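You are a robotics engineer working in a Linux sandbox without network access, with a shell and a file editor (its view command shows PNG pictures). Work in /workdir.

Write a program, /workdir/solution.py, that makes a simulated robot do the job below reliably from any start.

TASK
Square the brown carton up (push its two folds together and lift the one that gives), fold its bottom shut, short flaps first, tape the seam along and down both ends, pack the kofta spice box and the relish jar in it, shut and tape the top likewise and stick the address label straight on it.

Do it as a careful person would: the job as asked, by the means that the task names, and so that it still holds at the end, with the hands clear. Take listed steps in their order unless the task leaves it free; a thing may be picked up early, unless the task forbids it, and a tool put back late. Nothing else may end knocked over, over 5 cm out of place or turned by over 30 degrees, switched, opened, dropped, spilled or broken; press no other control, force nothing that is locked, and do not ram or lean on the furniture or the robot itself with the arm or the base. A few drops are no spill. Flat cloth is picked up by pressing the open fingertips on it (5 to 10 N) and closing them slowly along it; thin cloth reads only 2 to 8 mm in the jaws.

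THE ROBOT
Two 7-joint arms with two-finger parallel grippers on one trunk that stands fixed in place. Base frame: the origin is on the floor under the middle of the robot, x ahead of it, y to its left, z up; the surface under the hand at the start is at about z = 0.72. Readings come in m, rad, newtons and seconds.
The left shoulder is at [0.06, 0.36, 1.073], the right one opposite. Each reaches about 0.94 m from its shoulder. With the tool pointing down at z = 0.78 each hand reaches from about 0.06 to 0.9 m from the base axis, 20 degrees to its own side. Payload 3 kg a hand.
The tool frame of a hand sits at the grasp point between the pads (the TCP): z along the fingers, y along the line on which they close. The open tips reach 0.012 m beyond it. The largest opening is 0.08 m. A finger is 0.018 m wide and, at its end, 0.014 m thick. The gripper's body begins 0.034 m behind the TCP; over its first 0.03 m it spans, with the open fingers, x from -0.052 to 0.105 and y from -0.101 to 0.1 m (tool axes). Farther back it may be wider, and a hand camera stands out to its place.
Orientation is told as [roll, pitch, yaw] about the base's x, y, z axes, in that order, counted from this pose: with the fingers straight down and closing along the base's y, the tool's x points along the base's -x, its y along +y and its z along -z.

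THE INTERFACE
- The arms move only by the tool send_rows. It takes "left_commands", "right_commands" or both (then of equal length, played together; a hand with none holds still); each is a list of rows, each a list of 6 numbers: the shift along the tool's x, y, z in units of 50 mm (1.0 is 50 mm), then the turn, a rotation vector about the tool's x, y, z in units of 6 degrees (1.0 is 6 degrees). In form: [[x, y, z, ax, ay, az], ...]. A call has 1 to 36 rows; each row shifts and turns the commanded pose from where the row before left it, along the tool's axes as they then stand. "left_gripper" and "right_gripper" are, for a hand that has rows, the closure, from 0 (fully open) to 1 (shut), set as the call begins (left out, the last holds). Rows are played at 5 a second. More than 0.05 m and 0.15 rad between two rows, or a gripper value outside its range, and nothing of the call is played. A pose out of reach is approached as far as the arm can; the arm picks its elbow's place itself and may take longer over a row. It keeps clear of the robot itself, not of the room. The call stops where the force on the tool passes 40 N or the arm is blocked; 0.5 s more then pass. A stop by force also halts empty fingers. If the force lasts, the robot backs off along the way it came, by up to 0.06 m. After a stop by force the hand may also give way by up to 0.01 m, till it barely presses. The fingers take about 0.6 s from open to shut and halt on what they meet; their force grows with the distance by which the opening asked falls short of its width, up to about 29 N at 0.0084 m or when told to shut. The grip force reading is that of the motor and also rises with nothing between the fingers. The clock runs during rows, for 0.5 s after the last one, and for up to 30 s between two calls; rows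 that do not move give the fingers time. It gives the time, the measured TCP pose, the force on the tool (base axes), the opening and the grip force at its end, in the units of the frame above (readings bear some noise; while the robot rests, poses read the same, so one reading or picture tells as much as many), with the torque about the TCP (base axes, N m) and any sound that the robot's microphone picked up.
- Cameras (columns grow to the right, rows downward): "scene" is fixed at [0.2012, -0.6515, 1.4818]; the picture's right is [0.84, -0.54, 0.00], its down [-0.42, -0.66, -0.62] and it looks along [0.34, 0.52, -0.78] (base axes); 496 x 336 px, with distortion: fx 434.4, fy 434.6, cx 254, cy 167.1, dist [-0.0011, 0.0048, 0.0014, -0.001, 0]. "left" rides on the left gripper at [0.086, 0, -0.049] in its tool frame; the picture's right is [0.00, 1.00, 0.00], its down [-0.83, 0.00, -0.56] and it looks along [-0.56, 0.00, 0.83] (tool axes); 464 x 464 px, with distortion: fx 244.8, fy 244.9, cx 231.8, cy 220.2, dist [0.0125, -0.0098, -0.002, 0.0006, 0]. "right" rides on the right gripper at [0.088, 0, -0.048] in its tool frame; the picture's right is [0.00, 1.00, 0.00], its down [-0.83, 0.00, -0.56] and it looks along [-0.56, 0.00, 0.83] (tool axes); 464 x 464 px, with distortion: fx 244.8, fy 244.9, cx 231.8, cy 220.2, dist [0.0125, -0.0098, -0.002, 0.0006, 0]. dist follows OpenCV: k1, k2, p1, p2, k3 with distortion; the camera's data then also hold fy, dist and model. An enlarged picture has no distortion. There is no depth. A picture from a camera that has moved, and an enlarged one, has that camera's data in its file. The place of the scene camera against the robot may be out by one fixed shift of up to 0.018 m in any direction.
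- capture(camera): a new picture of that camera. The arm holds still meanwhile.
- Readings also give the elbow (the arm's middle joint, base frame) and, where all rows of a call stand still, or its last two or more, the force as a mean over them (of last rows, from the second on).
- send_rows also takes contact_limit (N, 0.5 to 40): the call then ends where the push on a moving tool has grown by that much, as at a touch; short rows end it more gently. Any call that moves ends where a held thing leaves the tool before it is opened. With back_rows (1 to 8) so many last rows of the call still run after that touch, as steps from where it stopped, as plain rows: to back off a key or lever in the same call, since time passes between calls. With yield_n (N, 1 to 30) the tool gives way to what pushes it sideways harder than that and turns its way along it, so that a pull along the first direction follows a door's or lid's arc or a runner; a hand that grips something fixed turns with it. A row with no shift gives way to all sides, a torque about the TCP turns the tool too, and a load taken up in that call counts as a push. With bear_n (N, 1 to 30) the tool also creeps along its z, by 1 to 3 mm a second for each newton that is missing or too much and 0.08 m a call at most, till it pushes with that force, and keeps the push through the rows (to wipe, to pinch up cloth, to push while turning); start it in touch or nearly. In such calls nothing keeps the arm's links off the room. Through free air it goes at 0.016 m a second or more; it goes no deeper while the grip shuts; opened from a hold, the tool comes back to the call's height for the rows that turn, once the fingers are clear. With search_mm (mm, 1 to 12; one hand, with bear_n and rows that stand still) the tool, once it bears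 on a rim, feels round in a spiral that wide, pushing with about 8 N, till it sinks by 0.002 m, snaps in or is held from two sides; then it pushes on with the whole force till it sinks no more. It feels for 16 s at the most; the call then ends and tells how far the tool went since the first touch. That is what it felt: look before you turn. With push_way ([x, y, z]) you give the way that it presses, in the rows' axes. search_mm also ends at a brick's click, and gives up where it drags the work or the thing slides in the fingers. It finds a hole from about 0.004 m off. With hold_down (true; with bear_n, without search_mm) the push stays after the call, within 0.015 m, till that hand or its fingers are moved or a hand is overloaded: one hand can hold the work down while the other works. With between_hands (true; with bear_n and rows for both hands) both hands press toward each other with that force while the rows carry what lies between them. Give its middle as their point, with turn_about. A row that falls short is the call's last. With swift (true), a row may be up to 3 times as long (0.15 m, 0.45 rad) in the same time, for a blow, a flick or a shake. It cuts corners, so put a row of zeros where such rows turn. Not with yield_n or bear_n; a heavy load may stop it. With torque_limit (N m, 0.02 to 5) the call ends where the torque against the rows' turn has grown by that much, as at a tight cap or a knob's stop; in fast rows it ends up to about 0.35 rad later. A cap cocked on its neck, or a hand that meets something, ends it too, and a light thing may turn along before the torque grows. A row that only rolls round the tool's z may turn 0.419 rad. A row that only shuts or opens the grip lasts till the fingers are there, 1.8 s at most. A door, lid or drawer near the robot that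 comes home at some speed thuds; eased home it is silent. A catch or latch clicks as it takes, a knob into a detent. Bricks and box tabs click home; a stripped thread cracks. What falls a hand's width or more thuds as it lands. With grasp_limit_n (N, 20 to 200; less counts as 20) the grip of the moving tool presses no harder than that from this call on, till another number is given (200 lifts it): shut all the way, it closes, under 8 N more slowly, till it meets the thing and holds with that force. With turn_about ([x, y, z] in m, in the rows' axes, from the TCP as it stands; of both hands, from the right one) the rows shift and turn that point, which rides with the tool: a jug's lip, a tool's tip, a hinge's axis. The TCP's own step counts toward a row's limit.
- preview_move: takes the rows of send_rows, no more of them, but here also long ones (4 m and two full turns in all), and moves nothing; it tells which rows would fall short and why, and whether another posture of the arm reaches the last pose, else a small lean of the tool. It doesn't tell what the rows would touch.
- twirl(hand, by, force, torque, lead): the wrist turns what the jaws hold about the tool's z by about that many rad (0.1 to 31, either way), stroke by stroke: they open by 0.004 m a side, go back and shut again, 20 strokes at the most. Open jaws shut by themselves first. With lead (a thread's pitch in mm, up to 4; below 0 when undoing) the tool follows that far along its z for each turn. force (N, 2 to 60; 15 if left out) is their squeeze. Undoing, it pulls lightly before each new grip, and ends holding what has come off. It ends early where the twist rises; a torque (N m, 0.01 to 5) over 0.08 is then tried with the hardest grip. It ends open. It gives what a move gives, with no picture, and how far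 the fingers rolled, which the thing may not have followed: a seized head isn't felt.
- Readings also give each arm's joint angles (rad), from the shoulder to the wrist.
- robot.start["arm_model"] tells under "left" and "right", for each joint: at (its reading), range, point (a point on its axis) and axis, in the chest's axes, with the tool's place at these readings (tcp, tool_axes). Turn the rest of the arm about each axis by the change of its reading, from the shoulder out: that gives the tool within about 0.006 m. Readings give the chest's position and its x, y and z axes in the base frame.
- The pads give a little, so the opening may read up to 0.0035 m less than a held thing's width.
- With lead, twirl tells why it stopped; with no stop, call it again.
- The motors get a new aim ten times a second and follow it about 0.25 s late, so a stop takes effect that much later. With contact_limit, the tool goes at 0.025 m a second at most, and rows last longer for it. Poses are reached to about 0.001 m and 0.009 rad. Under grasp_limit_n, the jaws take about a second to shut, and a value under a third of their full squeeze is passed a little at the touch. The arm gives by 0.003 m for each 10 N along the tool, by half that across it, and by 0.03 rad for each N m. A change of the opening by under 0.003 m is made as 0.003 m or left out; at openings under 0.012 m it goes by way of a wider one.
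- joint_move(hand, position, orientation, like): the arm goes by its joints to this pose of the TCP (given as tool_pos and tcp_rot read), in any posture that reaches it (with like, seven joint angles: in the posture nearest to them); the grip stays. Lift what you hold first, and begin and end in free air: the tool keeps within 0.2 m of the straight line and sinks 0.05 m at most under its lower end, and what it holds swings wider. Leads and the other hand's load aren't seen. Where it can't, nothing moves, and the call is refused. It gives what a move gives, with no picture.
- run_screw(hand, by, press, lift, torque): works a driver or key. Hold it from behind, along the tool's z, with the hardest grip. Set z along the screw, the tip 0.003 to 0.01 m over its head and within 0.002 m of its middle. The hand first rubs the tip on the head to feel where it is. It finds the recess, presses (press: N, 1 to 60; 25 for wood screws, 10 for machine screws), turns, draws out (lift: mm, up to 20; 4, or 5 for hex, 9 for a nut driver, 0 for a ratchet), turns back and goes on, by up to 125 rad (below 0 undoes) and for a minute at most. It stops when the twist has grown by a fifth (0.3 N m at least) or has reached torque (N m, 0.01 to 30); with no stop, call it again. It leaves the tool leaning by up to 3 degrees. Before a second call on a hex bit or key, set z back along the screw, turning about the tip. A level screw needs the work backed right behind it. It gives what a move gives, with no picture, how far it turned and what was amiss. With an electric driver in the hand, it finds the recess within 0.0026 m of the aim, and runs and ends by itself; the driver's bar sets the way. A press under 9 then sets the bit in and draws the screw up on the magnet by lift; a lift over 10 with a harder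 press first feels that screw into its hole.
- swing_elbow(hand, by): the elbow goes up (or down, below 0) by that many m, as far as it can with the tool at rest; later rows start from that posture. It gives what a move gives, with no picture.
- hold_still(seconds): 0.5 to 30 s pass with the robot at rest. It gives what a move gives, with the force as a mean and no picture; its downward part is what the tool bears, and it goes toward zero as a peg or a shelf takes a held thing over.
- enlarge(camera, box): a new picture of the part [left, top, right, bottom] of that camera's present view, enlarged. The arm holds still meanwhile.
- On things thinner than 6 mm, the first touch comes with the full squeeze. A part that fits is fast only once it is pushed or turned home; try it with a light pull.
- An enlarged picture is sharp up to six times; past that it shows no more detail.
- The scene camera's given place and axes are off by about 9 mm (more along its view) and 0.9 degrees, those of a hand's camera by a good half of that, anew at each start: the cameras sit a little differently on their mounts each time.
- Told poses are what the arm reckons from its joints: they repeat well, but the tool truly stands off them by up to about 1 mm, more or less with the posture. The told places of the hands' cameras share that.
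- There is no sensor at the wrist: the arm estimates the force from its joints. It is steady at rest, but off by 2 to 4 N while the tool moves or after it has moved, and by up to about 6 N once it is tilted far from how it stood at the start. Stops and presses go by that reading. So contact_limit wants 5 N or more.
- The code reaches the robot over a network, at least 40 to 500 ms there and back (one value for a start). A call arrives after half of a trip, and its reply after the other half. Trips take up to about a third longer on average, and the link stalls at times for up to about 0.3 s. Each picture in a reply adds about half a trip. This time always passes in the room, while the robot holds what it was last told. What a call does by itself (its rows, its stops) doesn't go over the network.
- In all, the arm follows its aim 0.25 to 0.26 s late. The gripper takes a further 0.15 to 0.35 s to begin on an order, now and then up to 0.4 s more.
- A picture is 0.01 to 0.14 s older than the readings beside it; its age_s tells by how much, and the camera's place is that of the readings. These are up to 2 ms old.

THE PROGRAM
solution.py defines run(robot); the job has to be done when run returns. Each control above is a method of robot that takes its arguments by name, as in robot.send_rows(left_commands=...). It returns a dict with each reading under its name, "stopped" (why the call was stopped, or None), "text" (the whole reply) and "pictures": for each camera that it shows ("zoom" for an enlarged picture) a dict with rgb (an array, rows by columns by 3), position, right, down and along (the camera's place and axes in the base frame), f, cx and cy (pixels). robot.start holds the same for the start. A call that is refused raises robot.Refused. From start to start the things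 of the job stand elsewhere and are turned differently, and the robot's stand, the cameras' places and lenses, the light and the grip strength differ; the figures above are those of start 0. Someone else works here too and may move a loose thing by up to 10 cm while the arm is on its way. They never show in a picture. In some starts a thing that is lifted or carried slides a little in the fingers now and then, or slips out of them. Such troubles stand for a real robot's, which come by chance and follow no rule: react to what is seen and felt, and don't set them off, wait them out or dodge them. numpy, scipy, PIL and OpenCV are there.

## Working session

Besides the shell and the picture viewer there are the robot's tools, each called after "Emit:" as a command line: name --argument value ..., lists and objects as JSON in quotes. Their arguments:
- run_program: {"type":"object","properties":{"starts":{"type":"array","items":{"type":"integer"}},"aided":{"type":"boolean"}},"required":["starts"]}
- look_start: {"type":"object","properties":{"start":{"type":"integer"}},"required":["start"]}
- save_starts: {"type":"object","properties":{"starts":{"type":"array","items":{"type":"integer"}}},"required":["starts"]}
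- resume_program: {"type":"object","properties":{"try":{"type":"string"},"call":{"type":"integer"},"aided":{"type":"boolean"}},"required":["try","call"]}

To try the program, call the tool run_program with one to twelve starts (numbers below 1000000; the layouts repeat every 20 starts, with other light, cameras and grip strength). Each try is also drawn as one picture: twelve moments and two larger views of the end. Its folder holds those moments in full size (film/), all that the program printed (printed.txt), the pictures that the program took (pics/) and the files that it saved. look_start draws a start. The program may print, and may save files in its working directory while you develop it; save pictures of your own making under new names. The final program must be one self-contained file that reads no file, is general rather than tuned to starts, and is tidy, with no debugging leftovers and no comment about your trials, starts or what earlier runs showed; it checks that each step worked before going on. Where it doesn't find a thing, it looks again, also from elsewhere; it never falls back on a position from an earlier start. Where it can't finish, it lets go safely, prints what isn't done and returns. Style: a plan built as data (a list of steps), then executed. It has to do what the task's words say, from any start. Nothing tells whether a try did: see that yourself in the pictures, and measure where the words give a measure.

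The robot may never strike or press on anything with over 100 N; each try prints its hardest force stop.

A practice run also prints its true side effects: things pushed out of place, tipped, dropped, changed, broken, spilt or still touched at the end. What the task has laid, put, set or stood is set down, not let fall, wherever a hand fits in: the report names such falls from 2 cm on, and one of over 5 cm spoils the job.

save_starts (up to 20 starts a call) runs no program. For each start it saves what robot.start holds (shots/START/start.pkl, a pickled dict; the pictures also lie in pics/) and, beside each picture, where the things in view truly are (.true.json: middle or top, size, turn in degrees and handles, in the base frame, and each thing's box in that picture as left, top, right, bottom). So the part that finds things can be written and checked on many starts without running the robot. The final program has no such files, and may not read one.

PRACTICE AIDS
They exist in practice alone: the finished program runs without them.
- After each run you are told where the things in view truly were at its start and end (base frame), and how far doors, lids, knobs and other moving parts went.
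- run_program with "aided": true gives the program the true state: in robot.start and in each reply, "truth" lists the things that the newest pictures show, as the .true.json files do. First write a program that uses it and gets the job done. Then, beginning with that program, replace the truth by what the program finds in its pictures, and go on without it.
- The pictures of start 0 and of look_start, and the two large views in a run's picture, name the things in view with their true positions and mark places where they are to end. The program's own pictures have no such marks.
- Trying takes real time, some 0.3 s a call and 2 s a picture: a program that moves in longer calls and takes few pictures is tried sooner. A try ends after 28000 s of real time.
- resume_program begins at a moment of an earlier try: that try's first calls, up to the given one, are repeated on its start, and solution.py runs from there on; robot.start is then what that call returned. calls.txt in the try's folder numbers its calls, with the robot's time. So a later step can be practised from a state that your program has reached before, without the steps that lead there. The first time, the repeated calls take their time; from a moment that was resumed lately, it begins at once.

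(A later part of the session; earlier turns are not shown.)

Emit:
run_program --starts '[220,221,222,223,224,225,226,227,228,229]'

```text
start 220: the program ran to its end; ended at 884 s after 372 calls; force stops 0; side effects: none; picture: runs/110_start220/film.png
truly, at the start (base frame, m): brown carton middle [0.537, -0.162, 0.722], turned -117.0 degrees; kofta spice box middle [0.514, 0.195, 0.74], turned -170.0 degrees; brown carton inside top [0.497, -0.141, 0.798], turned -117.0 degrees; relish jar middle [0.473, 0.052, 0.752], turned 154.0 degrees; address label middle [0.633, 0.122, 0.795], turned -118.0 degrees; label feeder middle [0.656, 0.11, 0.757], turned -118.0 degrees; brown carton back wall middle [0.468, -0.295, 0.731], turned to 178.0 degrees (shut 90.0, open 0.0); brown carton back bottom flap middle [0.389, -0.254, 0.731], turned to 0.0 degrees (shut 90.0, open 0.0); brown carton right wall middle [0.452, -0.326, 0.724], turned to 2.0 degrees (shut 90.0, open 0.0); brown carton right bottom flap middle [0.377, -0.287, 0.724], turned to -0.0 degrees (shut 90.0, open 0.0); brown carton back top flap middle [0.547, -0.336, 0.731], turned to 0.0 degrees (shut 90.0, open 0.0); brown carton right top flap middle [0.528, -0.365, 0.724], turned to -0.0 degrees (shut 90.0, open 0.0); brown carton front bottom flap middle [0.458, -0.121, 0.722], turned to 0.0 degrees (shut 90.0, open 0.0); brown carton left wall middle [0.553, -0.13, 0.728], turned to 2.0 degrees (shut 90.0, open 0.0); brown carton left bottom flap middle [0.477, -0.092, 0.728], turned to 0.0 degrees (shut 90.0, open 0.0); brown carton front top flap middle [0.616, -0.202, 0.722], turned to 0.0 degrees (shut 90.0, open 0.0)
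truly, at the end (base frame, m): brown carton middle [0.493, -0.119, 0.773], turned 20.0 degrees; address label middle [0.495, -0.165, 0.825], turned -70.0 degrees; brown carton front top flap middle [0.506, -0.155, 0.823], turned to 90.1 degrees (shut 90.0, open 0.0); brown carton back top flap middle [0.535, -0.227, 0.823], turned to 90.0 degrees (shut 90.0, open 0.0); brown carton left top flap middle [0.451, -0.215, 0.819], turned to 89.8 degrees (shut 90.0, open 0.0); brown carton back wall middle [0.548, -0.263, 0.772], turned to 91.2 degrees (shut 90.0, open 0.0); brown carton left wall middle [0.416, -0.229, 0.772], turned to 88.8 degrees (shut 90.0, open 0.0); brown carton right top flap middle [0.59, -0.167, 0.819], turned to 89.8 degrees (shut 90.0, open 0.0); brown carton right wall middle [0.626, -0.153, 0.772], turned to 88.8 degrees (shut 90.0, open 0.0); red tape gun middle [0.579, -0.651, 0.749], turned 35.0 degrees; label feeder middle [0.656, 0.11, 0.757], turned -118.0 degrees
truly, parts that move: brown carton back wall turns from 90 (shut) to 0 (open) degrees: 178 at the start, 45 to 178 on the way, 91.2 at the end; brown carton back bottom flap turns from 90 (shut) to 0 (open) degrees: 0 at the start, -12.3 to 90.3 on the way, 89.9 at the end; brown carton right wall turns from 90 (shut) to 0 (open) degrees: 2 at the start, 2 to 135 on the way, 88.8 at the end; brown carton right bottom flap turns from 90 (shut) to 0 (open) degrees: -0 at the start, -0 to 114.2 on the way, 89.7 at the end; brown carton back top flap turns from 90 (shut) to 0 (open) degrees: 0 at the start, -98.5 to 90.6 on the way, 90 at the end; brown carton right top flap turns from 90 (shut) to 0 (open) degrees: -0 at the start, -0 to 121.6 on the way, 89.8 at the end; brown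 carton front bottom flap turns from 90 (shut) to 0 (open) degrees: 0 at the start, -2.1 to 90.3 on the way, 89.9 at the end; brown carton left wall turns from 90 (shut) to 0 (open) degrees: 2 at the start, 2 to 135 on the way, 88.8 at the end
The carton is packed, taped and labelled.

start 221: the program ran to its end; ended at 994 s after 406 calls; force stops 0; side effects: none; picture: runs/110_start221/film.png
truly, at the start (base frame, m): brown carton middle [0.55, -0.175, 0.722], turned -90.0 degrees; kofta spice box middle [0.508, 0.16, 0.74], turned 68.0 degrees; brown carton inside top [0.505, -0.175, 0.798], turned -90.0 degrees; relish jar middle [0.414, 0.169, 0.752], turned 52.0 degrees; address label middle [0.645, 0.08, 0.795], turned -90.0 degrees; brown carton back wall middle [0.55, -0.325, 0.731], turned to 178.0 degrees (shut 90.0, open 0.0); brown carton back top flap middle [0.639, -0.325, 0.731], turned to 0.0 degrees (shut 90.0, open 0.0); brown carton left wall middle [0.55, -0.14, 0.728], turned to 2.0 degrees (shut 90.0, open 0.0); brown carton front top flap middle [0.639, -0.175, 0.722], turned to 0.0 degrees (shut 90.0, open 0.0); brown carton right wall middle [0.55, -0.36, 0.724], turned to 2.0 degrees (shut 90.0, open 0.0); brown carton back bottom flap middle [0.461, -0.325, 0.731], turned to 0.0 degrees (shut 90.0, open 0.0); brown carton left top flap middle [0.635, -0.14, 0.728], turned to 0.0 degrees (shut 90.0, open 0.0); brown carton front bottom flap middle [0.461, -0.175, 0.722], turned to 0.0 degrees (shut 90.0, open 0.0); brown carton right top flap middle [0.635, -0.36, 0.724], turned to -0.0 degrees (shut 90.0, open 0.0); brown carton left bottom flap middle [0.465, -0.14, 0.728], turned to 0.0 degrees (shut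 90.0, open 0.0); label feeder middle [0.671, 0.08, 0.757], turned -90.0 degrees
truly, at the end (base frame, m): brown carton middle [0.484, -0.121, 0.773], turned 20.0 degrees; address label middle [0.49, -0.164, 0.825], turned -70.0 degrees; brown carton front top flap middle [0.497, -0.157, 0.823], turned to 90.1 degrees (shut 90.0, open 0.0); brown carton back top flap middle [0.527, -0.229, 0.823], turned to 90.0 degrees (shut 90.0, open 0.0); brown carton left top flap middle [0.443, -0.217, 0.819], turned to 89.8 degrees (shut 90.0, open 0.0); brown carton back wall middle [0.54, -0.264, 0.772], turned to 91.4 degrees (shut 90.0, open 0.0); brown carton left wall middle [0.407, -0.231, 0.772], turned to 88.6 degrees (shut 90.0, open 0.0); brown carton right top flap middle [0.582, -0.168, 0.819], turned to 89.8 degrees (shut 90.0, open 0.0); brown carton right wall middle [0.617, -0.155, 0.772], turned to 88.6 degrees (shut 90.0, open 0.0); red tape gun middle [0.512, -0.606, 0.749], turned 9.0 degrees; label feeder middle [0.671, 0.08, 0.757], turned -90.0 degrees
truly, parts that move: brown carton back wall turns from 90 (shut) to 0 (open) degrees: 178 at the start, 45 to 178 on the way, 91.4 at the end; brown carton back top flap turns from 90 (shut) to 0 (open) degrees: 0 at the start, -98.6 to 90.6 on the way, 90 at the end; brown carton left wall turns from 90 (shut) to 0 (open) degrees: 2 at the start, 2 to 135 on the way, 88.6 at the end; brown carton front top flap turns from 90 (shut) to 0 (open) degrees: 0 at the start, -99.1 to 90.3 on the way, 90.1 at the end; brown carton right wall turns from 90 (shut) to 0 (open) degrees: 2 at the start, 2 to 135 on the way, 88.6 at the end; brown carton back bottom flap turns from 90 (shut) to 0 (open) degrees: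 0 at the start, -16.6 to 90.3 on the way, 89.9 at the end; brown carton left top flap turns from 90 (shut) to 0 (open) degrees: 0 at the start, 0 to 117.6 on the way, 89.8 at the end; brown carton front bottom flap turns from 90 (shut) to 0 (open) degrees: 0 at the start, -2.3 to 90.3 on the way, 89.9 at the end
The carton is packed, taped and labelled.

start 222: the program ran to its end; ended at 845 s after 382 calls; force stops 0; side effects: none; picture: runs/110_start222/film.png
truly, at the start (base frame, m): brown carton middle [0.513, -0.157, 0.722], turned -107.0 degrees; kofta spice box middle [0.416, 0.185, 0.74], turned -137.0 degrees; brown carton inside top [0.47, -0.145, 0.798], turned -107.0 degrees; relish jar middle [0.461, 0.05, 0.752], turned -33.0 degrees; address label middle [0.609, 0.102, 0.795], turned -112.0 degrees; label feeder middle [0.634, 0.093, 0.757], turned -112.0 degrees; brown carton back top flap middle [0.555, -0.326, 0.731], turned to 0.0 degrees (shut 90.0, open 0.0); brown carton back wall middle [0.47, -0.301, 0.731], turned to 178.0 degrees (shut 90.0, open 0.0); brown carton right top flap middle [0.542, -0.359, 0.724], turned to -0.0 degrees (shut 90.0, open 0.0); brown carton front top flap middle [0.598, -0.183, 0.722], turned to 0.0 degrees (shut 90.0, open 0.0); brown carton right wall middle [0.46, -0.335, 0.724], turned to 2.0 degrees (shut 90.0, open 0.0); brown carton left top flap middle [0.604, -0.148, 0.728], turned to 0.0 degrees (shut 90.0, open 0.0); brown carton left wall middle [0.523, -0.124, 0.728], turned to 2.0 degrees (shut 90.0, open 0.0); brown carton back bottom flap middle [0.385, -0.276, 0.731], turned to 0.0 degrees (shut 90.0, open 0.0); brown carton right bottom flap middle [0.379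, -0.311, 0.724], turned to -0.0 degrees (shut 90.0, open 0.0); brown carton front bottom flap middle [0.428, -0.132, 0.722], turned to 0.0 degrees (shut 90.0, open 0.0)
truly, at the end (base frame, m): brown carton middle [0.47, -0.092, 0.773], turned 24.0 degrees; address label middle [0.464, -0.142, 0.825], turned -66.0 degrees; brown carton front top flap middle [0.485, -0.127, 0.823], turned to 90.2 degrees (shut 90.0, open 0.0); brown carton back top flap middle [0.518, -0.197, 0.823], turned to 90.1 degrees (shut 90.0, open 0.0); brown carton left top flap middle [0.435, -0.191, 0.819], turned to 89.9 degrees (shut 90.0, open 0.0); brown carton back wall middle [0.534, -0.231, 0.772], turned to 90.7 degrees (shut 90.0, open 0.0); brown carton left wall middle [0.4, -0.207, 0.772], turned to 89.3 degrees (shut 90.0, open 0.0); brown carton right top flap middle [0.569, -0.132, 0.819], turned to 89.9 degrees (shut 90.0, open 0.0); red tape gun middle [0.528, -0.506, 0.749], turned 14.0 degrees; brown carton right wall middle [0.604, -0.116, 0.772], turned to 89.3 degrees (shut 90.0, open 0.0); label feeder middle [0.634, 0.092, 0.757], turned -112.0 degrees
truly, parts that move: brown carton back top flap turns from 90 (shut) to 0 (open) degrees: 0 at the start, -98.4 to 90.3 on the way, 90.1 at the end; brown carton back wall turns from 90 (shut) to 0 (open) degrees: 178 at the start, 45 to 178 on the way, 90.7 at the end; brown carton right top flap turns from 90 (shut) to 0 (open) degrees: -0 at the start, -0 to 119.8 on the way, 89.9 at the end; brown carton front top flap turns from 90 (shut) to 0 (open) degrees: 0 at the start, -98.5 to 90.3 on the way, 90.2 at the end; brown carton right wall turns from 90 (shut) to 0 (open) degrees: 2 at the start, 2 to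 135 on the way, 89.3 at the end; brown carton left top flap turns from 90 (shut) to 0 (open) degrees: 0 at the start, -0.2 to 121.8 on the way, 89.9 at the end; brown carton left wall turns from 90 (shut) to 0 (open) degrees: 2 at the start, 2 to 135 on the way, 89.3 at the end; brown carton back bottom flap turns from 90 (shut) to 0 (open) degrees: 0 at the start, -11.5 to 90.5 on the way, 89.9 at the end
The carton is packed, taped and labelled.

start 223: the program ran to its end; ended at 946 s after 393 calls; force stops 0; side effects: none; picture: runs/110_start223/film.png
truly, at the start (base frame, m): brown carton middle [0.559, -0.137, 0.722], turned -120.0 degrees; kofta spice box middle [0.331, 0.099, 0.74], turned -86.0 degrees; brown carton inside top [0.521, -0.114, 0.798], turned -120.0 degrees; relish jar middle [0.464, 0.093, 0.752], turned 173.0 degrees; address label middle [0.595, 0.13, 0.795], turned -90.0 degrees; brown carton back top flap middle [0.56, -0.311, 0.731], turned to 0.0 degrees (shut 90.0, open 0.0); brown carton back wall middle [0.484, -0.266, 0.731], turned to 178.0 degrees (shut 90.0, open 0.0); brown carton front top flap middle [0.636, -0.182, 0.722], turned to 0.0 degrees (shut 90.0, open 0.0); label feeder middle [0.621, 0.13, 0.757], turned -90.0 degrees; brown carton left top flap middle [0.65, -0.149, 0.728], turned to 0.0 degrees (shut 90.0, open 0.0); brown carton left wall middle [0.577, -0.107, 0.728], turned to 2.0 degrees (shut 90.0, open 0.0); brown carton back bottom flap middle [0.407, -0.221, 0.731], turned to 0.0 degrees (shut 90.0, open 0.0); brown carton front bottom flap middle [0.483, -0.092, 0.722], turned to 0.0 degrees (shut 90.0, open 0.0); brown carton left bottom flap middle [0.504, -0.064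, 0.728], turned to 0.0 degrees (shut 90.0, open 0.0); leaflet middle [0.849, -0.2, 0.853], turned -90.0 degrees; red tape gun middle [0.464, -0.556, 0.749], turned 10.0 degrees
truly, at the end (base frame, m): brown carton middle [0.48, -0.087, 0.773], turned 24.0 degrees; address label middle [0.477, -0.137, 0.825], turned -66.0 degrees; brown carton front top flap middle [0.496, -0.121, 0.823], turned to 90.1 degrees (shut 90.0, open 0.0); brown carton left top flap middle [0.445, -0.186, 0.819], turned to 89.8 degrees (shut 90.0, open 0.0); brown carton back top flap middle [0.53, -0.191, 0.823], turned to 90.0 degrees (shut 90.0, open 0.0); brown carton back wall middle [0.546, -0.226, 0.772], turned to 91.1 degrees (shut 90.0, open 0.0); brown carton left wall middle [0.411, -0.202, 0.772], turned to 88.9 degrees (shut 90.0, open 0.0); brown carton right top flap middle [0.58, -0.126, 0.819], turned to 89.8 degrees (shut 90.0, open 0.0); brown carton right wall middle [0.615, -0.11, 0.772], turned to 88.9 degrees (shut 90.0, open 0.0); red tape gun middle [0.465, -0.557, 0.749], turned 12.0 degrees; label feeder middle [0.621, 0.13, 0.757], turned -90.0 degrees
truly, parts that move: brown carton back top flap turns from 90 (shut) to 0 (open) degrees: 0 at the start, -99.3 to 90.6 on the way, 90 at the end; brown carton back wall turns from 90 (shut) to 0 (open) degrees: 178 at the start, 45 to 178 on the way, 91.1 at the end; brown carton front top flap turns from 90 (shut) to 0 (open) degrees: 0 at the start, -99 to 90.3 on the way, 90.1 at the end; brown carton left top flap turns from 90 (shut) to 0 (open) degrees: 0 at the start, 0 to 119.5 on the way, 89.8 at the end; brown carton left wall turns from 90 (shut) to 0 (open) degrees: 2 at the start, 2 to 135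 on the way, 88.9 at the end; brown carton back bottom flap turns from 90 (shut) to 0 (open) degrees: 0 at the start, -19.1 to 90.3 on the way, 89.9 at the end; brown carton front bottom flap turns from 90 (shut) to 0 (open) degrees: 0 at the start, -2.4 to 90.3 on the way, 89.9 at the end; brown carton left bottom flap turns from 90 (shut) to 0 (open) degrees: 0 at the start, 0 to 112.5 on the way, 89.7 at the end
Trouble on trying to make room: stopped in row 5 (left hand): the held thing left the tool; the commanded pose is now the measured one
The carton is packed, taped and labelled.

start 224: the program ran to its end; ended at 907 s after 399 calls; force stops 0; side effects: none; picture: runs/110_start224/film.png
truly, at the start (base frame, m): brown carton middle [0.493, -0.256, 0.722], turned -70.0 degrees; kofta spice box middle [0.499, 0.092, 0.74], turned 28.0 degrees; brown carton inside top [0.451, -0.271, 0.798], turned -70.0 degrees; relish jar middle [0.503, -0.029, 0.752], turned -13.0 degrees; address label middle [0.654, 0.002, 0.795], turned -65.0 degrees; brown carton back wall middle [0.544, -0.397, 0.731], turned to 178.0 degrees (shut 90.0, open 0.0); brown carton back bottom flap middle [0.46, -0.427, 0.731], turned to 0.0 degrees (shut 90.0, open 0.0); brown carton right bottom flap middle [0.475, -0.459, 0.724], turned to -0.0 degrees (shut 90.0, open 0.0); brown carton back top flap middle [0.627, -0.367, 0.731], turned to 0.0 degrees (shut 90.0, open 0.0); brown carton front bottom flap middle [0.41, -0.286, 0.722], turned to 0.0 degrees (shut 90.0, open 0.0); label feeder middle [0.678, 0.013, 0.757], turned -65.0 degrees; brown carton left wall middle [0.482, -0.223, 0.728], turned to 2.0 degrees (shut 90.0, open 0.0); brown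 carton left bottom flap middle [0.402, -0.251, 0.728], turned to 0.0 degrees (shut 90.0, open 0.0); brown carton front top flap middle [0.577, -0.226, 0.722], turned to 0.0 degrees (shut 90.0, open 0.0); brown carton left top flap middle [0.562, -0.194, 0.728], turned to 0.0 degrees (shut 90.0, open 0.0); red tape gun middle [0.518, -0.606, 0.749], turned 13.0 degrees
truly, at the end (base frame, m): brown carton middle [0.505, -0.157, 0.773], turned 24.0 degrees; address label middle [0.511, -0.203, 0.825], turned -67.0 degrees; brown carton front top flap middle [0.52, -0.192, 0.823], turned to 90.1 degrees (shut 90.0, open 0.0); brown carton back top flap middle [0.554, -0.262, 0.823], turned to 90.0 degrees (shut 90.0, open 0.0); brown carton left top flap middle [0.469, -0.256, 0.819], turned to 89.8 degrees (shut 90.0, open 0.0); brown carton back wall middle [0.569, -0.297, 0.772], turned to 91.5 degrees (shut 90.0, open 0.0); brown carton left wall middle [0.435, -0.272, 0.773], turned to 88.5 degrees (shut 90.0, open 0.0); brown carton right top flap middle [0.605, -0.198, 0.819], turned to 89.8 degrees (shut 90.0, open 0.0); brown carton right wall middle [0.64, -0.182, 0.773], turned to 88.5 degrees (shut 90.0, open 0.0); red tape gun middle [0.521, -0.606, 0.749], turned 15.0 degrees; leaflet middle [0.808, -0.348, 0.853], turned -93.0 degrees; label feeder middle [0.678, 0.013, 0.757], turned -65.0 degrees
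truly, parts that move: brown carton back wall turns from 90 (shut) to 0 (open) degrees: 178 at the start, 45 to 178 on the way, 91.5 at the end; brown carton back bottom flap turns from 90 (shut) to 0 (open) degrees: 0 at the start, -13.1 to 90.3 on the way, 89.9 at the end; brown carton right bottom flap turns from 90 (shut) to 0 (open) degrees: -0 at the start, -0 to 115.4 on the way, 89.7 at the end; brown carton back top flap turns from 90 (shut) to 0 (open) degrees: 0 at the start, -98.9 to 90.6 on the way, 90 at the end; brown carton front bottom flap turns from 90 (shut) to 0 (open) degrees: 0 at the start, -2.2 to 90.3 on the way, 89.9 at the end; brown carton left wall turns from 90 (shut) to 0 (open) degrees: 2 at the start, 2 to 135 on the way, 88.5 at the end; brown carton left bottom flap turns from 90 (shut) to 0 (open) degrees: 0 at the start, 0 to 113.5 on the way, 89.7 at the end; brown carton front top flap turns from 90 (shut) to 0 (open) degrees: 0 at the start, -99.9 to 90.3 on the way, 90.1 at the end
The carton is packed, taped and labelled.

start 225: the program ran to its end; ended at 916 s after 379 calls; force stops 0; side effects: none; picture: runs/110_start225/film.png
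truly, at the start (base frame, m): brown carton middle [0.518, -0.052, 0.722], turned -110.0 degrees; kofta spice box middle [0.519, 0.266, 0.74], turned -146.0 degrees; brown carton inside top [0.476, -0.037, 0.798], turned -110.0 degrees; relish jar middle [0.537, 0.155, 0.752], turned 51.0 degrees; address label middle [0.677, 0.128, 0.795], turned -95.0 degrees; brown carton back wall middle [0.467, -0.193, 0.731], turned to 178.0 degrees (shut 90.0, open 0.0); brown carton back top flap middle [0.55, -0.223, 0.731], turned to 0.0 degrees (shut 90.0, open 0.0); brown carton right wall middle [0.455, -0.226, 0.724], turned to 2.0 degrees (shut 90.0, open 0.0); brown carton right top flap middle [0.535, -0.255, 0.724], turned to -0.0 degrees (shut 90.0, open 0.0); brown carton back bottom flap middle [0.383, -0.163, 0.731], turned to 0.0 degrees (shut 90.0, open 0.0); brown carton right bottom flap middle [0.375, -0.197, 0.724], turned to -0.0 degrees (shut 90.0, open 0.0); brown carton front top flap middle [0.602, -0.082, 0.722], turned to 0.0 degrees (shut 90.0, open 0.0); brown carton left wall middle [0.53, -0.019, 0.728], turned to 2.0 degrees (shut 90.0, open 0.0); brown carton left top flap middle [0.61, -0.048, 0.728], turned to 0.0 degrees (shut 90.0, open 0.0); brown carton front bottom flap middle [0.435, -0.022, 0.722], turned to 0.0 degrees (shut 90.0, open 0.0); brown carton left bottom flap middle [0.45, 0.01, 0.728], turned to 0.0 degrees (shut 90.0, open 0.0)
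truly, at the end (base frame, m): brown carton middle [0.509, -0.065, 0.773], turned 20.0 degrees; address label middle [0.512, -0.108, 0.825], turned -70.0 degrees; brown carton front top flap middle [0.523, -0.101, 0.823], turned to 90.2 degrees (shut 90.0, open 0.0); brown carton back top flap middle [0.552, -0.173, 0.823], turned to 90.0 degrees (shut 90.0, open 0.0); brown carton left top flap middle [0.468, -0.162, 0.819], turned to 89.9 degrees (shut 90.0, open 0.0); brown carton back wall middle [0.566, -0.208, 0.772], turned to 91.3 degrees (shut 90.0, open 0.0); brown carton left wall middle [0.433, -0.176, 0.772], turned to 88.7 degrees (shut 90.0, open 0.0); brown carton right top flap middle [0.607, -0.112, 0.819], turned to 89.9 degrees (shut 90.0, open 0.0); red tape gun middle [0.588, -0.468, 0.749], turned 5.0 degrees; brown carton right wall middle [0.642, -0.098, 0.772], turned to 88.7 degrees (shut 90.0, open 0.0); label feeder middle [0.702, 0.126, 0.757], turned -95.0 degrees
truly, parts that move: brown carton back wall turns from 90 (shut) to 0 (open) degrees: 178 at the start, 45 to 178 on the way, 91.3 at the end; brown carton back top flap turns from 90 (shut) to 0 (open) degrees: 0 at the start, -100.1 to 90.6 on the way, 90 at the end; brown carton right wall turns from 90 (shut) to 0 (open) degrees: 2 at the start, 2 to 135 on the way, 88.7 at the end; brown carton right top flap turns from 90 (shut) to 0 (open) degrees: -0 at the start, -0 to 122 on the way, 89.9 at the end; brown carton back bottom flap turns from 90 (shut) to 0 (open) degrees: 0 at the start, -15.7 to 90.3 on the way, 89.9 at the end; brown carton right bottom flap turns from 90 (shut) to 0 (open) degrees: -0 at the start, -0 to 115.1 on the way, 89.7 at the end; brown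 carton front top flap turns from 90 (shut) to 0 (open) degrees: 0 at the start, -98.9 to 90.3 on the way, 90.2 at the end; brown carton left wall turns from 90 (shut) to 0 (open) degrees: 2 at the start, 2 to 135 on the way, 88.7 at the end
The carton is packed, taped and labelled.

start 226: the program ran to its end; ended at 852 s after 374 calls; force stops 0; side effects: none; picture: runs/110_start226/film.png
truly, at the start (base frame, m): brown carton middle [0.6, -0.125, 0.722], turned -90.0 degrees; kofta spice box middle [0.475, 0.192, 0.74], turned 3.0 degrees; brown carton inside top [0.555, -0.125, 0.798], turned -90.0 degrees; relish jar middle [0.496, 0.027, 0.752], turned 95.0 degrees; address label middle [0.695, 0.13, 0.795], turned -90.0 degrees; brown carton back bottom flap middle [0.511, -0.275, 0.731], turned to 0.0 degrees (shut 90.0, open 0.0); brown carton back wall middle [0.6, -0.275, 0.731], turned to 178.0 degrees (shut 90.0, open 0.0); brown carton right bottom flap middle [0.515, -0.31, 0.724], turned to -0.0 degrees (shut 90.0, open 0.0); brown carton right wall middle [0.6, -0.31, 0.724], turned to 2.0 degrees (shut 90.0, open 0.0); brown carton back top flap middle [0.689, -0.275, 0.731], turned to 0.0 degrees (shut 90.0, open 0.0); label feeder middle [0.721, 0.13, 0.757], turned -90.0 degrees; brown carton front bottom flap middle [0.511, -0.125, 0.722], turned to 0.0 degrees (shut 90.0, open 0.0); brown carton left bottom flap middle [0.515, -0.09, 0.728], turned to 0.0 degrees (shut 90.0, open 0.0); brown carton left wall middle [0.6, -0.09, 0.728], turned to 2.0 degrees (shut 90.0, open 0.0); brown carton front top flap middle [0.689, -0.125, 0.722], turned to 0.0 degrees (shut 90.0, open 0.0); brown carton left top flap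 middle [0.685, -0.09, 0.728], turned to 0.0 degrees (shut 90.0, open 0.0)
truly, at the end (base frame, m): brown carton middle [0.527, -0.086, 0.773], turned 20.0 degrees; address label middle [0.531, -0.129, 0.825], turned -70.0 degrees; brown carton front top flap middle [0.54, -0.122, 0.823], turned to 90.2 degrees (shut 90.0, open 0.0); brown carton back top flap middle [0.57, -0.193, 0.823], turned to 90.0 degrees (shut 90.0, open 0.0); brown carton left top flap middle [0.486, -0.182, 0.819], turned to 89.8 degrees (shut 90.0, open 0.0); brown carton back wall middle [0.583, -0.229, 0.772], turned to 91.3 degrees (shut 90.0, open 0.0); brown carton left wall middle [0.45, -0.196, 0.772], turned to 88.7 degrees (shut 90.0, open 0.0); brown carton right top flap middle [0.624, -0.132, 0.819], turned to 89.8 degrees (shut 90.0, open 0.0); brown carton right wall middle [0.66, -0.118, 0.772], turned to 88.7 degrees (shut 90.0, open 0.0); red tape gun middle [0.565, -0.555, 0.749], turned 11.0 degrees; label feeder middle [0.721, 0.13, 0.757], turned -90.0 degrees
truly, parts that move: brown carton back bottom flap turns from 90 (shut) to 0 (open) degrees: 0 at the start, -18.9 to 90.3 on the way, 89.9 at the end; brown carton back wall turns from 90 (shut) to 0 (open) degrees: 178 at the start, 45 to 178 on the way, 91.3 at the end; brown carton right bottom flap turns from 90 (shut) to 0 (open) degrees: -0 at the start, -0 to 117 on the way, 89.7 at the end; brown carton right wall turns from 90 (shut) to 0 (open) degrees: 2 at the start, 2 to 135 on the way, 88.7 at the end; brown carton back top flap turns from 90 (shut) to 0 (open) degrees: 0 at the start, -99.4 to 90.6 on the way, 90 at the end; brown carton front bottom flap turns from 90 (shut) to 0 (open)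 degrees: 0 at the start, -2.4 to 90.3 on the way, 89.9 at the end; brown carton left bottom flap turns from 90 (shut) to 0 (open) degrees: 0 at the start, 0 to 114.1 on the way, 89.7 at the end; brown carton left wall turns from 90 (shut) to 0 (open) degrees: 2 at the start, 2 to 135 on the way, 88.7 at the end
The carton is packed, taped and labelled.

start 227: the program ran to its end; ended at 1006 s after 428 calls; force stops 0; side effects: none; picture: runs/110_start227/film.png
truly, at the start (base frame, m): brown carton middle [0.489, -0.215, 0.722], turned -86.0 degrees; kofta spice box middle [0.405, 0.08, 0.74], turned 60.0 degrees; brown carton inside top [0.444, -0.219, 0.798], turned -86.0 degrees; relish jar middle [0.4, -0.021, 0.752], turned 126.0 degrees; address label middle [0.587, -0.024, 0.795], turned -92.0 degrees; brown carton back wall middle [0.5, -0.365, 0.731], turned to 178.0 degrees (shut 90.0, open 0.0); brown carton back bottom flap middle [0.411, -0.371, 0.731], turned to 0.0 degrees (shut 90.0, open 0.0); brown carton front bottom flap middle [0.4, -0.222, 0.722], turned to 0.0 degrees (shut 90.0, open 0.0); brown carton left wall middle [0.486, -0.18, 0.728], turned to 2.0 degrees (shut 90.0, open 0.0); brown carton left bottom flap middle [0.401, -0.187, 0.728], turned to 0.0 degrees (shut 90.0, open 0.0); brown carton back top flap middle [0.588, -0.358, 0.731], turned to 0.0 degrees (shut 90.0, open 0.0); brown carton front top flap middle [0.577, -0.209, 0.722], turned to 0.0 degrees (shut 90.0, open 0.0); brown carton left top flap middle [0.571, -0.174, 0.728], turned to 0.0 degrees (shut 90.0, open 0.0); label feeder middle [0.613, -0.025, 0.757], turned -92.0 degrees; red tape gun middle [0.476, -0.559, 0.749],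 turned 11.0 degrees; leaflet middle [0.831, -0.281, 0.853], turned -77.0 degrees
truly, at the end (base frame, m): brown carton middle [0.498, -0.165, 0.773], turned 29.0 degrees; address label middle [0.511, -0.207, 0.825], turned -61.0 degrees; brown carton front top flap middle [0.517, -0.199, 0.823], turned to 90.1 degrees (shut 90.0, open 0.0); brown carton left top flap middle [0.472, -0.267, 0.819], turned to 89.8 degrees (shut 90.0, open 0.0); brown carton back top flap middle [0.557, -0.265, 0.823], turned to 90.0 degrees (shut 90.0, open 0.0); brown carton left wall middle [0.439, -0.286, 0.773], turned to 89.0 degrees (shut 90.0, open 0.0); brown carton back wall middle [0.575, -0.298, 0.772], turned to 91.0 degrees (shut 90.0, open 0.0); brown carton right top flap middle [0.601, -0.197, 0.819], turned to 89.8 degrees (shut 90.0, open 0.0); red tape gun middle [0.473, -0.552, 0.749], turned 13.0 degrees; brown carton right wall middle [0.635, -0.178, 0.773], turned to 89.0 degrees (shut 90.0, open 0.0); label feeder middle [0.613, -0.025, 0.757], turned -91.0 degrees; leaflet middle [0.831, -0.281, 0.853], turned -77.0 degrees
truly, parts that move: brown carton back wall turns from 90 (shut) to 0 (open) degrees: 178 at the start, 45 to 178 on the way, 91 at the end; brown carton back bottom flap turns from 90 (shut) to 0 (open) degrees: 0 at the start, -17.3 to 90.4 on the way, 89.9 at the end; brown carton front bottom flap turns from 90 (shut) to 0 (open) degrees: 0 at the start, -2.3 to 90.3 on the way, 89.9 at the end; brown carton left wall turns from 90 (shut) to 0 (open) degrees: 2 at the start, 2 to 135.1 on the way, 89 at the end; brown carton left bottom flap turns from 90 (shut) to 0 (open) degrees: 0 at the start, 0 to 114.2 on the way, 89.7 at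 the end; brown carton back top flap turns from 90 (shut) to 0 (open) degrees: 0 at the start, -99.2 to 90.3 on the way, 90 at the end; brown carton front top flap turns from 90 (shut) to 0 (open) degrees: 0 at the start, -98.1 to 90.3 on the way, 90.1 at the end; brown carton left top flap turns from 90 (shut) to 0 (open) degrees: 0 at the start, 0 to 124.5 on the way, 89.8 at the end
Trouble on trying to pack the spice box: stopped in row 8 (right hand): the held thing left the tool; the commanded pose is now the measured one
The carton is packed, taped and labelled.

start 228: the program ran to its end; ended at 845 s after 378 calls; force stops 0; side effects: none; picture: runs/110_start228/film.png
truly, at the start (base frame, m): brown carton middle [0.51, -0.131, 0.722], turned -108.0 degrees; kofta spice box middle [0.389, 0.166, 0.74], turned -67.0 degrees; brown carton inside top [0.468, -0.117, 0.798], turned -108.0 degrees; relish jar middle [0.53, 0.296, 0.752], turned -72.0 degrees; address label middle [0.543, 0.103, 0.795], turned -83.0 degrees; brown carton back top flap middle [0.548, -0.301, 0.731], turned to 0.0 degrees (shut 90.0, open 0.0); brown carton back wall middle [0.463, -0.274, 0.731], turned to 178.0 degrees (shut 90.0, open 0.0); brown carton front top flap middle [0.594, -0.159, 0.722], turned to 0.0 degrees (shut 90.0, open 0.0); brown carton left top flap middle [0.602, -0.124, 0.728], turned to 0.0 degrees (shut 90.0, open 0.0); label feeder middle [0.569, 0.106, 0.757], turned -83.0 degrees; brown carton left wall middle [0.521, -0.098, 0.728], turned to 2.0 degrees (shut 90.0, open 0.0); brown carton back bottom flap middle [0.379, -0.246, 0.731], turned to 0.0 degrees (shut 90.0, open 0.0); brown carton front bottom flap middle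 [0.426, -0.103, 0.722], turned to 0.0 degrees (shut 90.0, open 0.0); brown carton left bottom flap middle [0.44, -0.071, 0.728], turned to 0.0 degrees (shut 90.0, open 0.0); leaflet middle [0.821, -0.133, 0.853], turned -88.0 degrees; red tape gun middle [0.494, -0.498, 0.749], turned 8.0 degrees
truly, at the end (base frame, m): brown carton middle [0.489, -0.129, 0.773], turned 28.0 degrees; address label middle [0.496, -0.173, 0.825], turned -61.0 degrees; brown carton front top flap middle [0.507, -0.163, 0.823], turned to 90.1 degrees (shut 90.0, open 0.0); brown carton left top flap middle [0.461, -0.231, 0.819], turned to 89.8 degrees (shut 90.0, open 0.0); brown carton back top flap middle [0.544, -0.23, 0.823], turned to 90.0 degrees (shut 90.0, open 0.0); brown carton left wall middle [0.427, -0.25, 0.772], turned to 89.6 degrees (shut 90.0, open 0.0); brown carton back wall middle [0.562, -0.264, 0.772], turned to 90.4 degrees (shut 90.0, open 0.0); brown carton right top flap middle [0.59, -0.162, 0.819], turned to 89.8 degrees (shut 90.0, open 0.0); red tape gun middle [0.496, -0.492, 0.749], turned 10.0 degrees; brown carton right wall middle [0.624, -0.143, 0.772], turned to 89.6 degrees (shut 90.0, open 0.0); label feeder middle [0.569, 0.106, 0.757], turned -83.0 degrees
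truly, parts that move: brown carton back top flap turns from 90 (shut) to 0 (open) degrees: 0 at the start, -99.2 to 90.3 on the way, 90 at the end; brown carton back wall turns from 90 (shut) to 0 (open) degrees: 178 at the start, 45 to 178 on the way, 90.4 at the end; brown carton front top flap turns from 90 (shut) to 0 (open) degrees: 0 at the start, -98 to 90.3 on the way, 90.1 at the end; brown carton left top flap turns from 90 (shut) to 0 (open) degrees: 0 at the start, 0 to 118.9 on the way, 89.8 at the end; brown carton left wall turns from 90 (shut) to 0 (open) degrees: 2 at the start, 2 to 135 on the way, 89.6 at the end; brown carton back bottom flap turns from 90 (shut) to 0 (open) degrees: 0 at the start, -14.4 to 90.3 on the way, 89.9 at the end; brown carton front bottom flap turns from 90 (shut) to 0 (open) degrees: 0 at the start, -2.3 to 90.3 on the way, 89.9 at the end; brown carton left bottom flap turns from 90 (shut) to 0 (open) degrees: 0 at the start, 0 to 114.5 on the way, 89.7 at the end
The carton is packed, taped and labelled.

start 229: the program ran to its end; ended at 950 s after 404 calls; force stops 0; side effects: none; picture: runs/110_start229/film.png
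truly, at the start (base frame, m): brown carton middle [0.569, -0.215, 0.722], turned -96.0 degrees; kofta spice box middle [0.6, -0.003, 0.74], turned -99.0 degrees; brown carton inside top [0.525, -0.21, 0.798], turned -96.0 degrees; relish jar middle [0.611, 0.164, 0.752], turned -70.0 degrees; address label middle [0.722, 0.042, 0.795], turned -79.0 degrees; brown carton back bottom flap middle [0.464, -0.354, 0.731], turned to 0.0 degrees (shut 90.0, open 0.0); label feeder middle [0.748, 0.047, 0.757], turned -79.0 degrees; brown carton front bottom flap middle [0.481, -0.205, 0.722], turned to 0.0 degrees (shut 90.0, open 0.0); brown carton right bottom flap middle [0.464, -0.389, 0.724], turned to -0.0 degrees (shut 90.0, open 0.0); brown carton left bottom flap middle [0.489, -0.17, 0.728], turned to 0.0 degrees (shut 90.0, open 0.0); brown carton back wall middle [0.552, -0.364, 0.731], turned to 178.0 degrees (shut 90.0, open 0.0); brown carton right wall middle [0.548, -0.399, 0.724], turned to 2.0 degrees (shut 90.0, open 0.0); brown carton left wall middle [0.573, -0.18, 0.728], turned to 2.0 degrees (shut 90.0, open 0.0); brown carton back top flap middle [0.641, -0.374, 0.731], turned to 0.0 degrees (shut 90.0, open 0.0); brown carton right top flap middle [0.633, -0.408, 0.724], turned to -0.0 degrees (shut 90.0, open 0.0); brown carton front top flap middle [0.657, -0.225, 0.722], turned to 0.0 degrees (shut 90.0, open 0.0)
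truly, at the end (base frame, m): brown carton middle [0.535, -0.072, 0.773], turned 16.0 degrees; address label middle [0.536, -0.115, 0.825], turned -74.0 degrees; brown carton front top flap middle [0.545, -0.109, 0.823], turned to 90.1 degrees (shut 90.0, open 0.0); brown carton back top flap middle [0.569, -0.182, 0.823], turned to 90.0 degrees (shut 90.0, open 0.0); brown carton left top flap middle [0.486, -0.165, 0.819], turned to 89.8 degrees (shut 90.0, open 0.0); brown carton back wall middle [0.579, -0.219, 0.772], turned to 91.2 degrees (shut 90.0, open 0.0); brown carton right top flap middle [0.628, -0.126, 0.819], turned to 89.8 degrees (shut 90.0, open 0.0); brown carton left wall middle [0.449, -0.176, 0.772], turned to 88.8 degrees (shut 90.0, open 0.0); brown carton right wall middle [0.665, -0.115, 0.772], turned to 88.8 degrees (shut 90.0, open 0.0); red tape gun middle [0.619, -0.562, 0.749], turned -10.0 degrees; label feeder middle [0.748, 0.047, 0.757], turned -79.0 degrees
truly, parts that move: brown carton back bottom flap turns from 90 (shut) to 0 (open) degrees: 0 at the start, -11.3 to 90.5 on the way, 89.9 at the end; brown carton front bottom flap turns from 90 (shut) to 0 (open) degrees: 0 at the start, -2.2 to 90.3 on the way, 89.9 at the end; brown carton right bottom flap turns from 90 (shut) to 0 (open) degrees: -0 at the start, -0 to 118.2 on the way, 89.7 at the end; brown carton left bottom flap turns from 90 (shut) to 0 (open) degrees: 0 at the start, 0 to 115.1 on the way, 89.7 at the end; brown carton back wall turns from 90 (shut) to 0 (open) degrees: 178 at the start, 45 to 178 on the way, 91.2 at the end; brown carton right wall turns from 90 (shut) to 0 (open) degrees: 2 at the start, 2 to 135 on the way, 88.8 at the end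; brown carton left wall turns from 90 (shut) to 0 (open) degrees: 2 at the start, 2 to 135 on the way, 88.8 at the end; brown carton back top flap turns from 90 (shut) to 0 (open) degrees: 0 at the start, -99.4 to 90.3 on the way, 90 at the end
Trouble on trying to pack the spice box: the box is not where it was
The carton is packed, taped and labelled.
```

```bash
cd /workdir/dev; python v9.py 110
```

```text
(no output)
```

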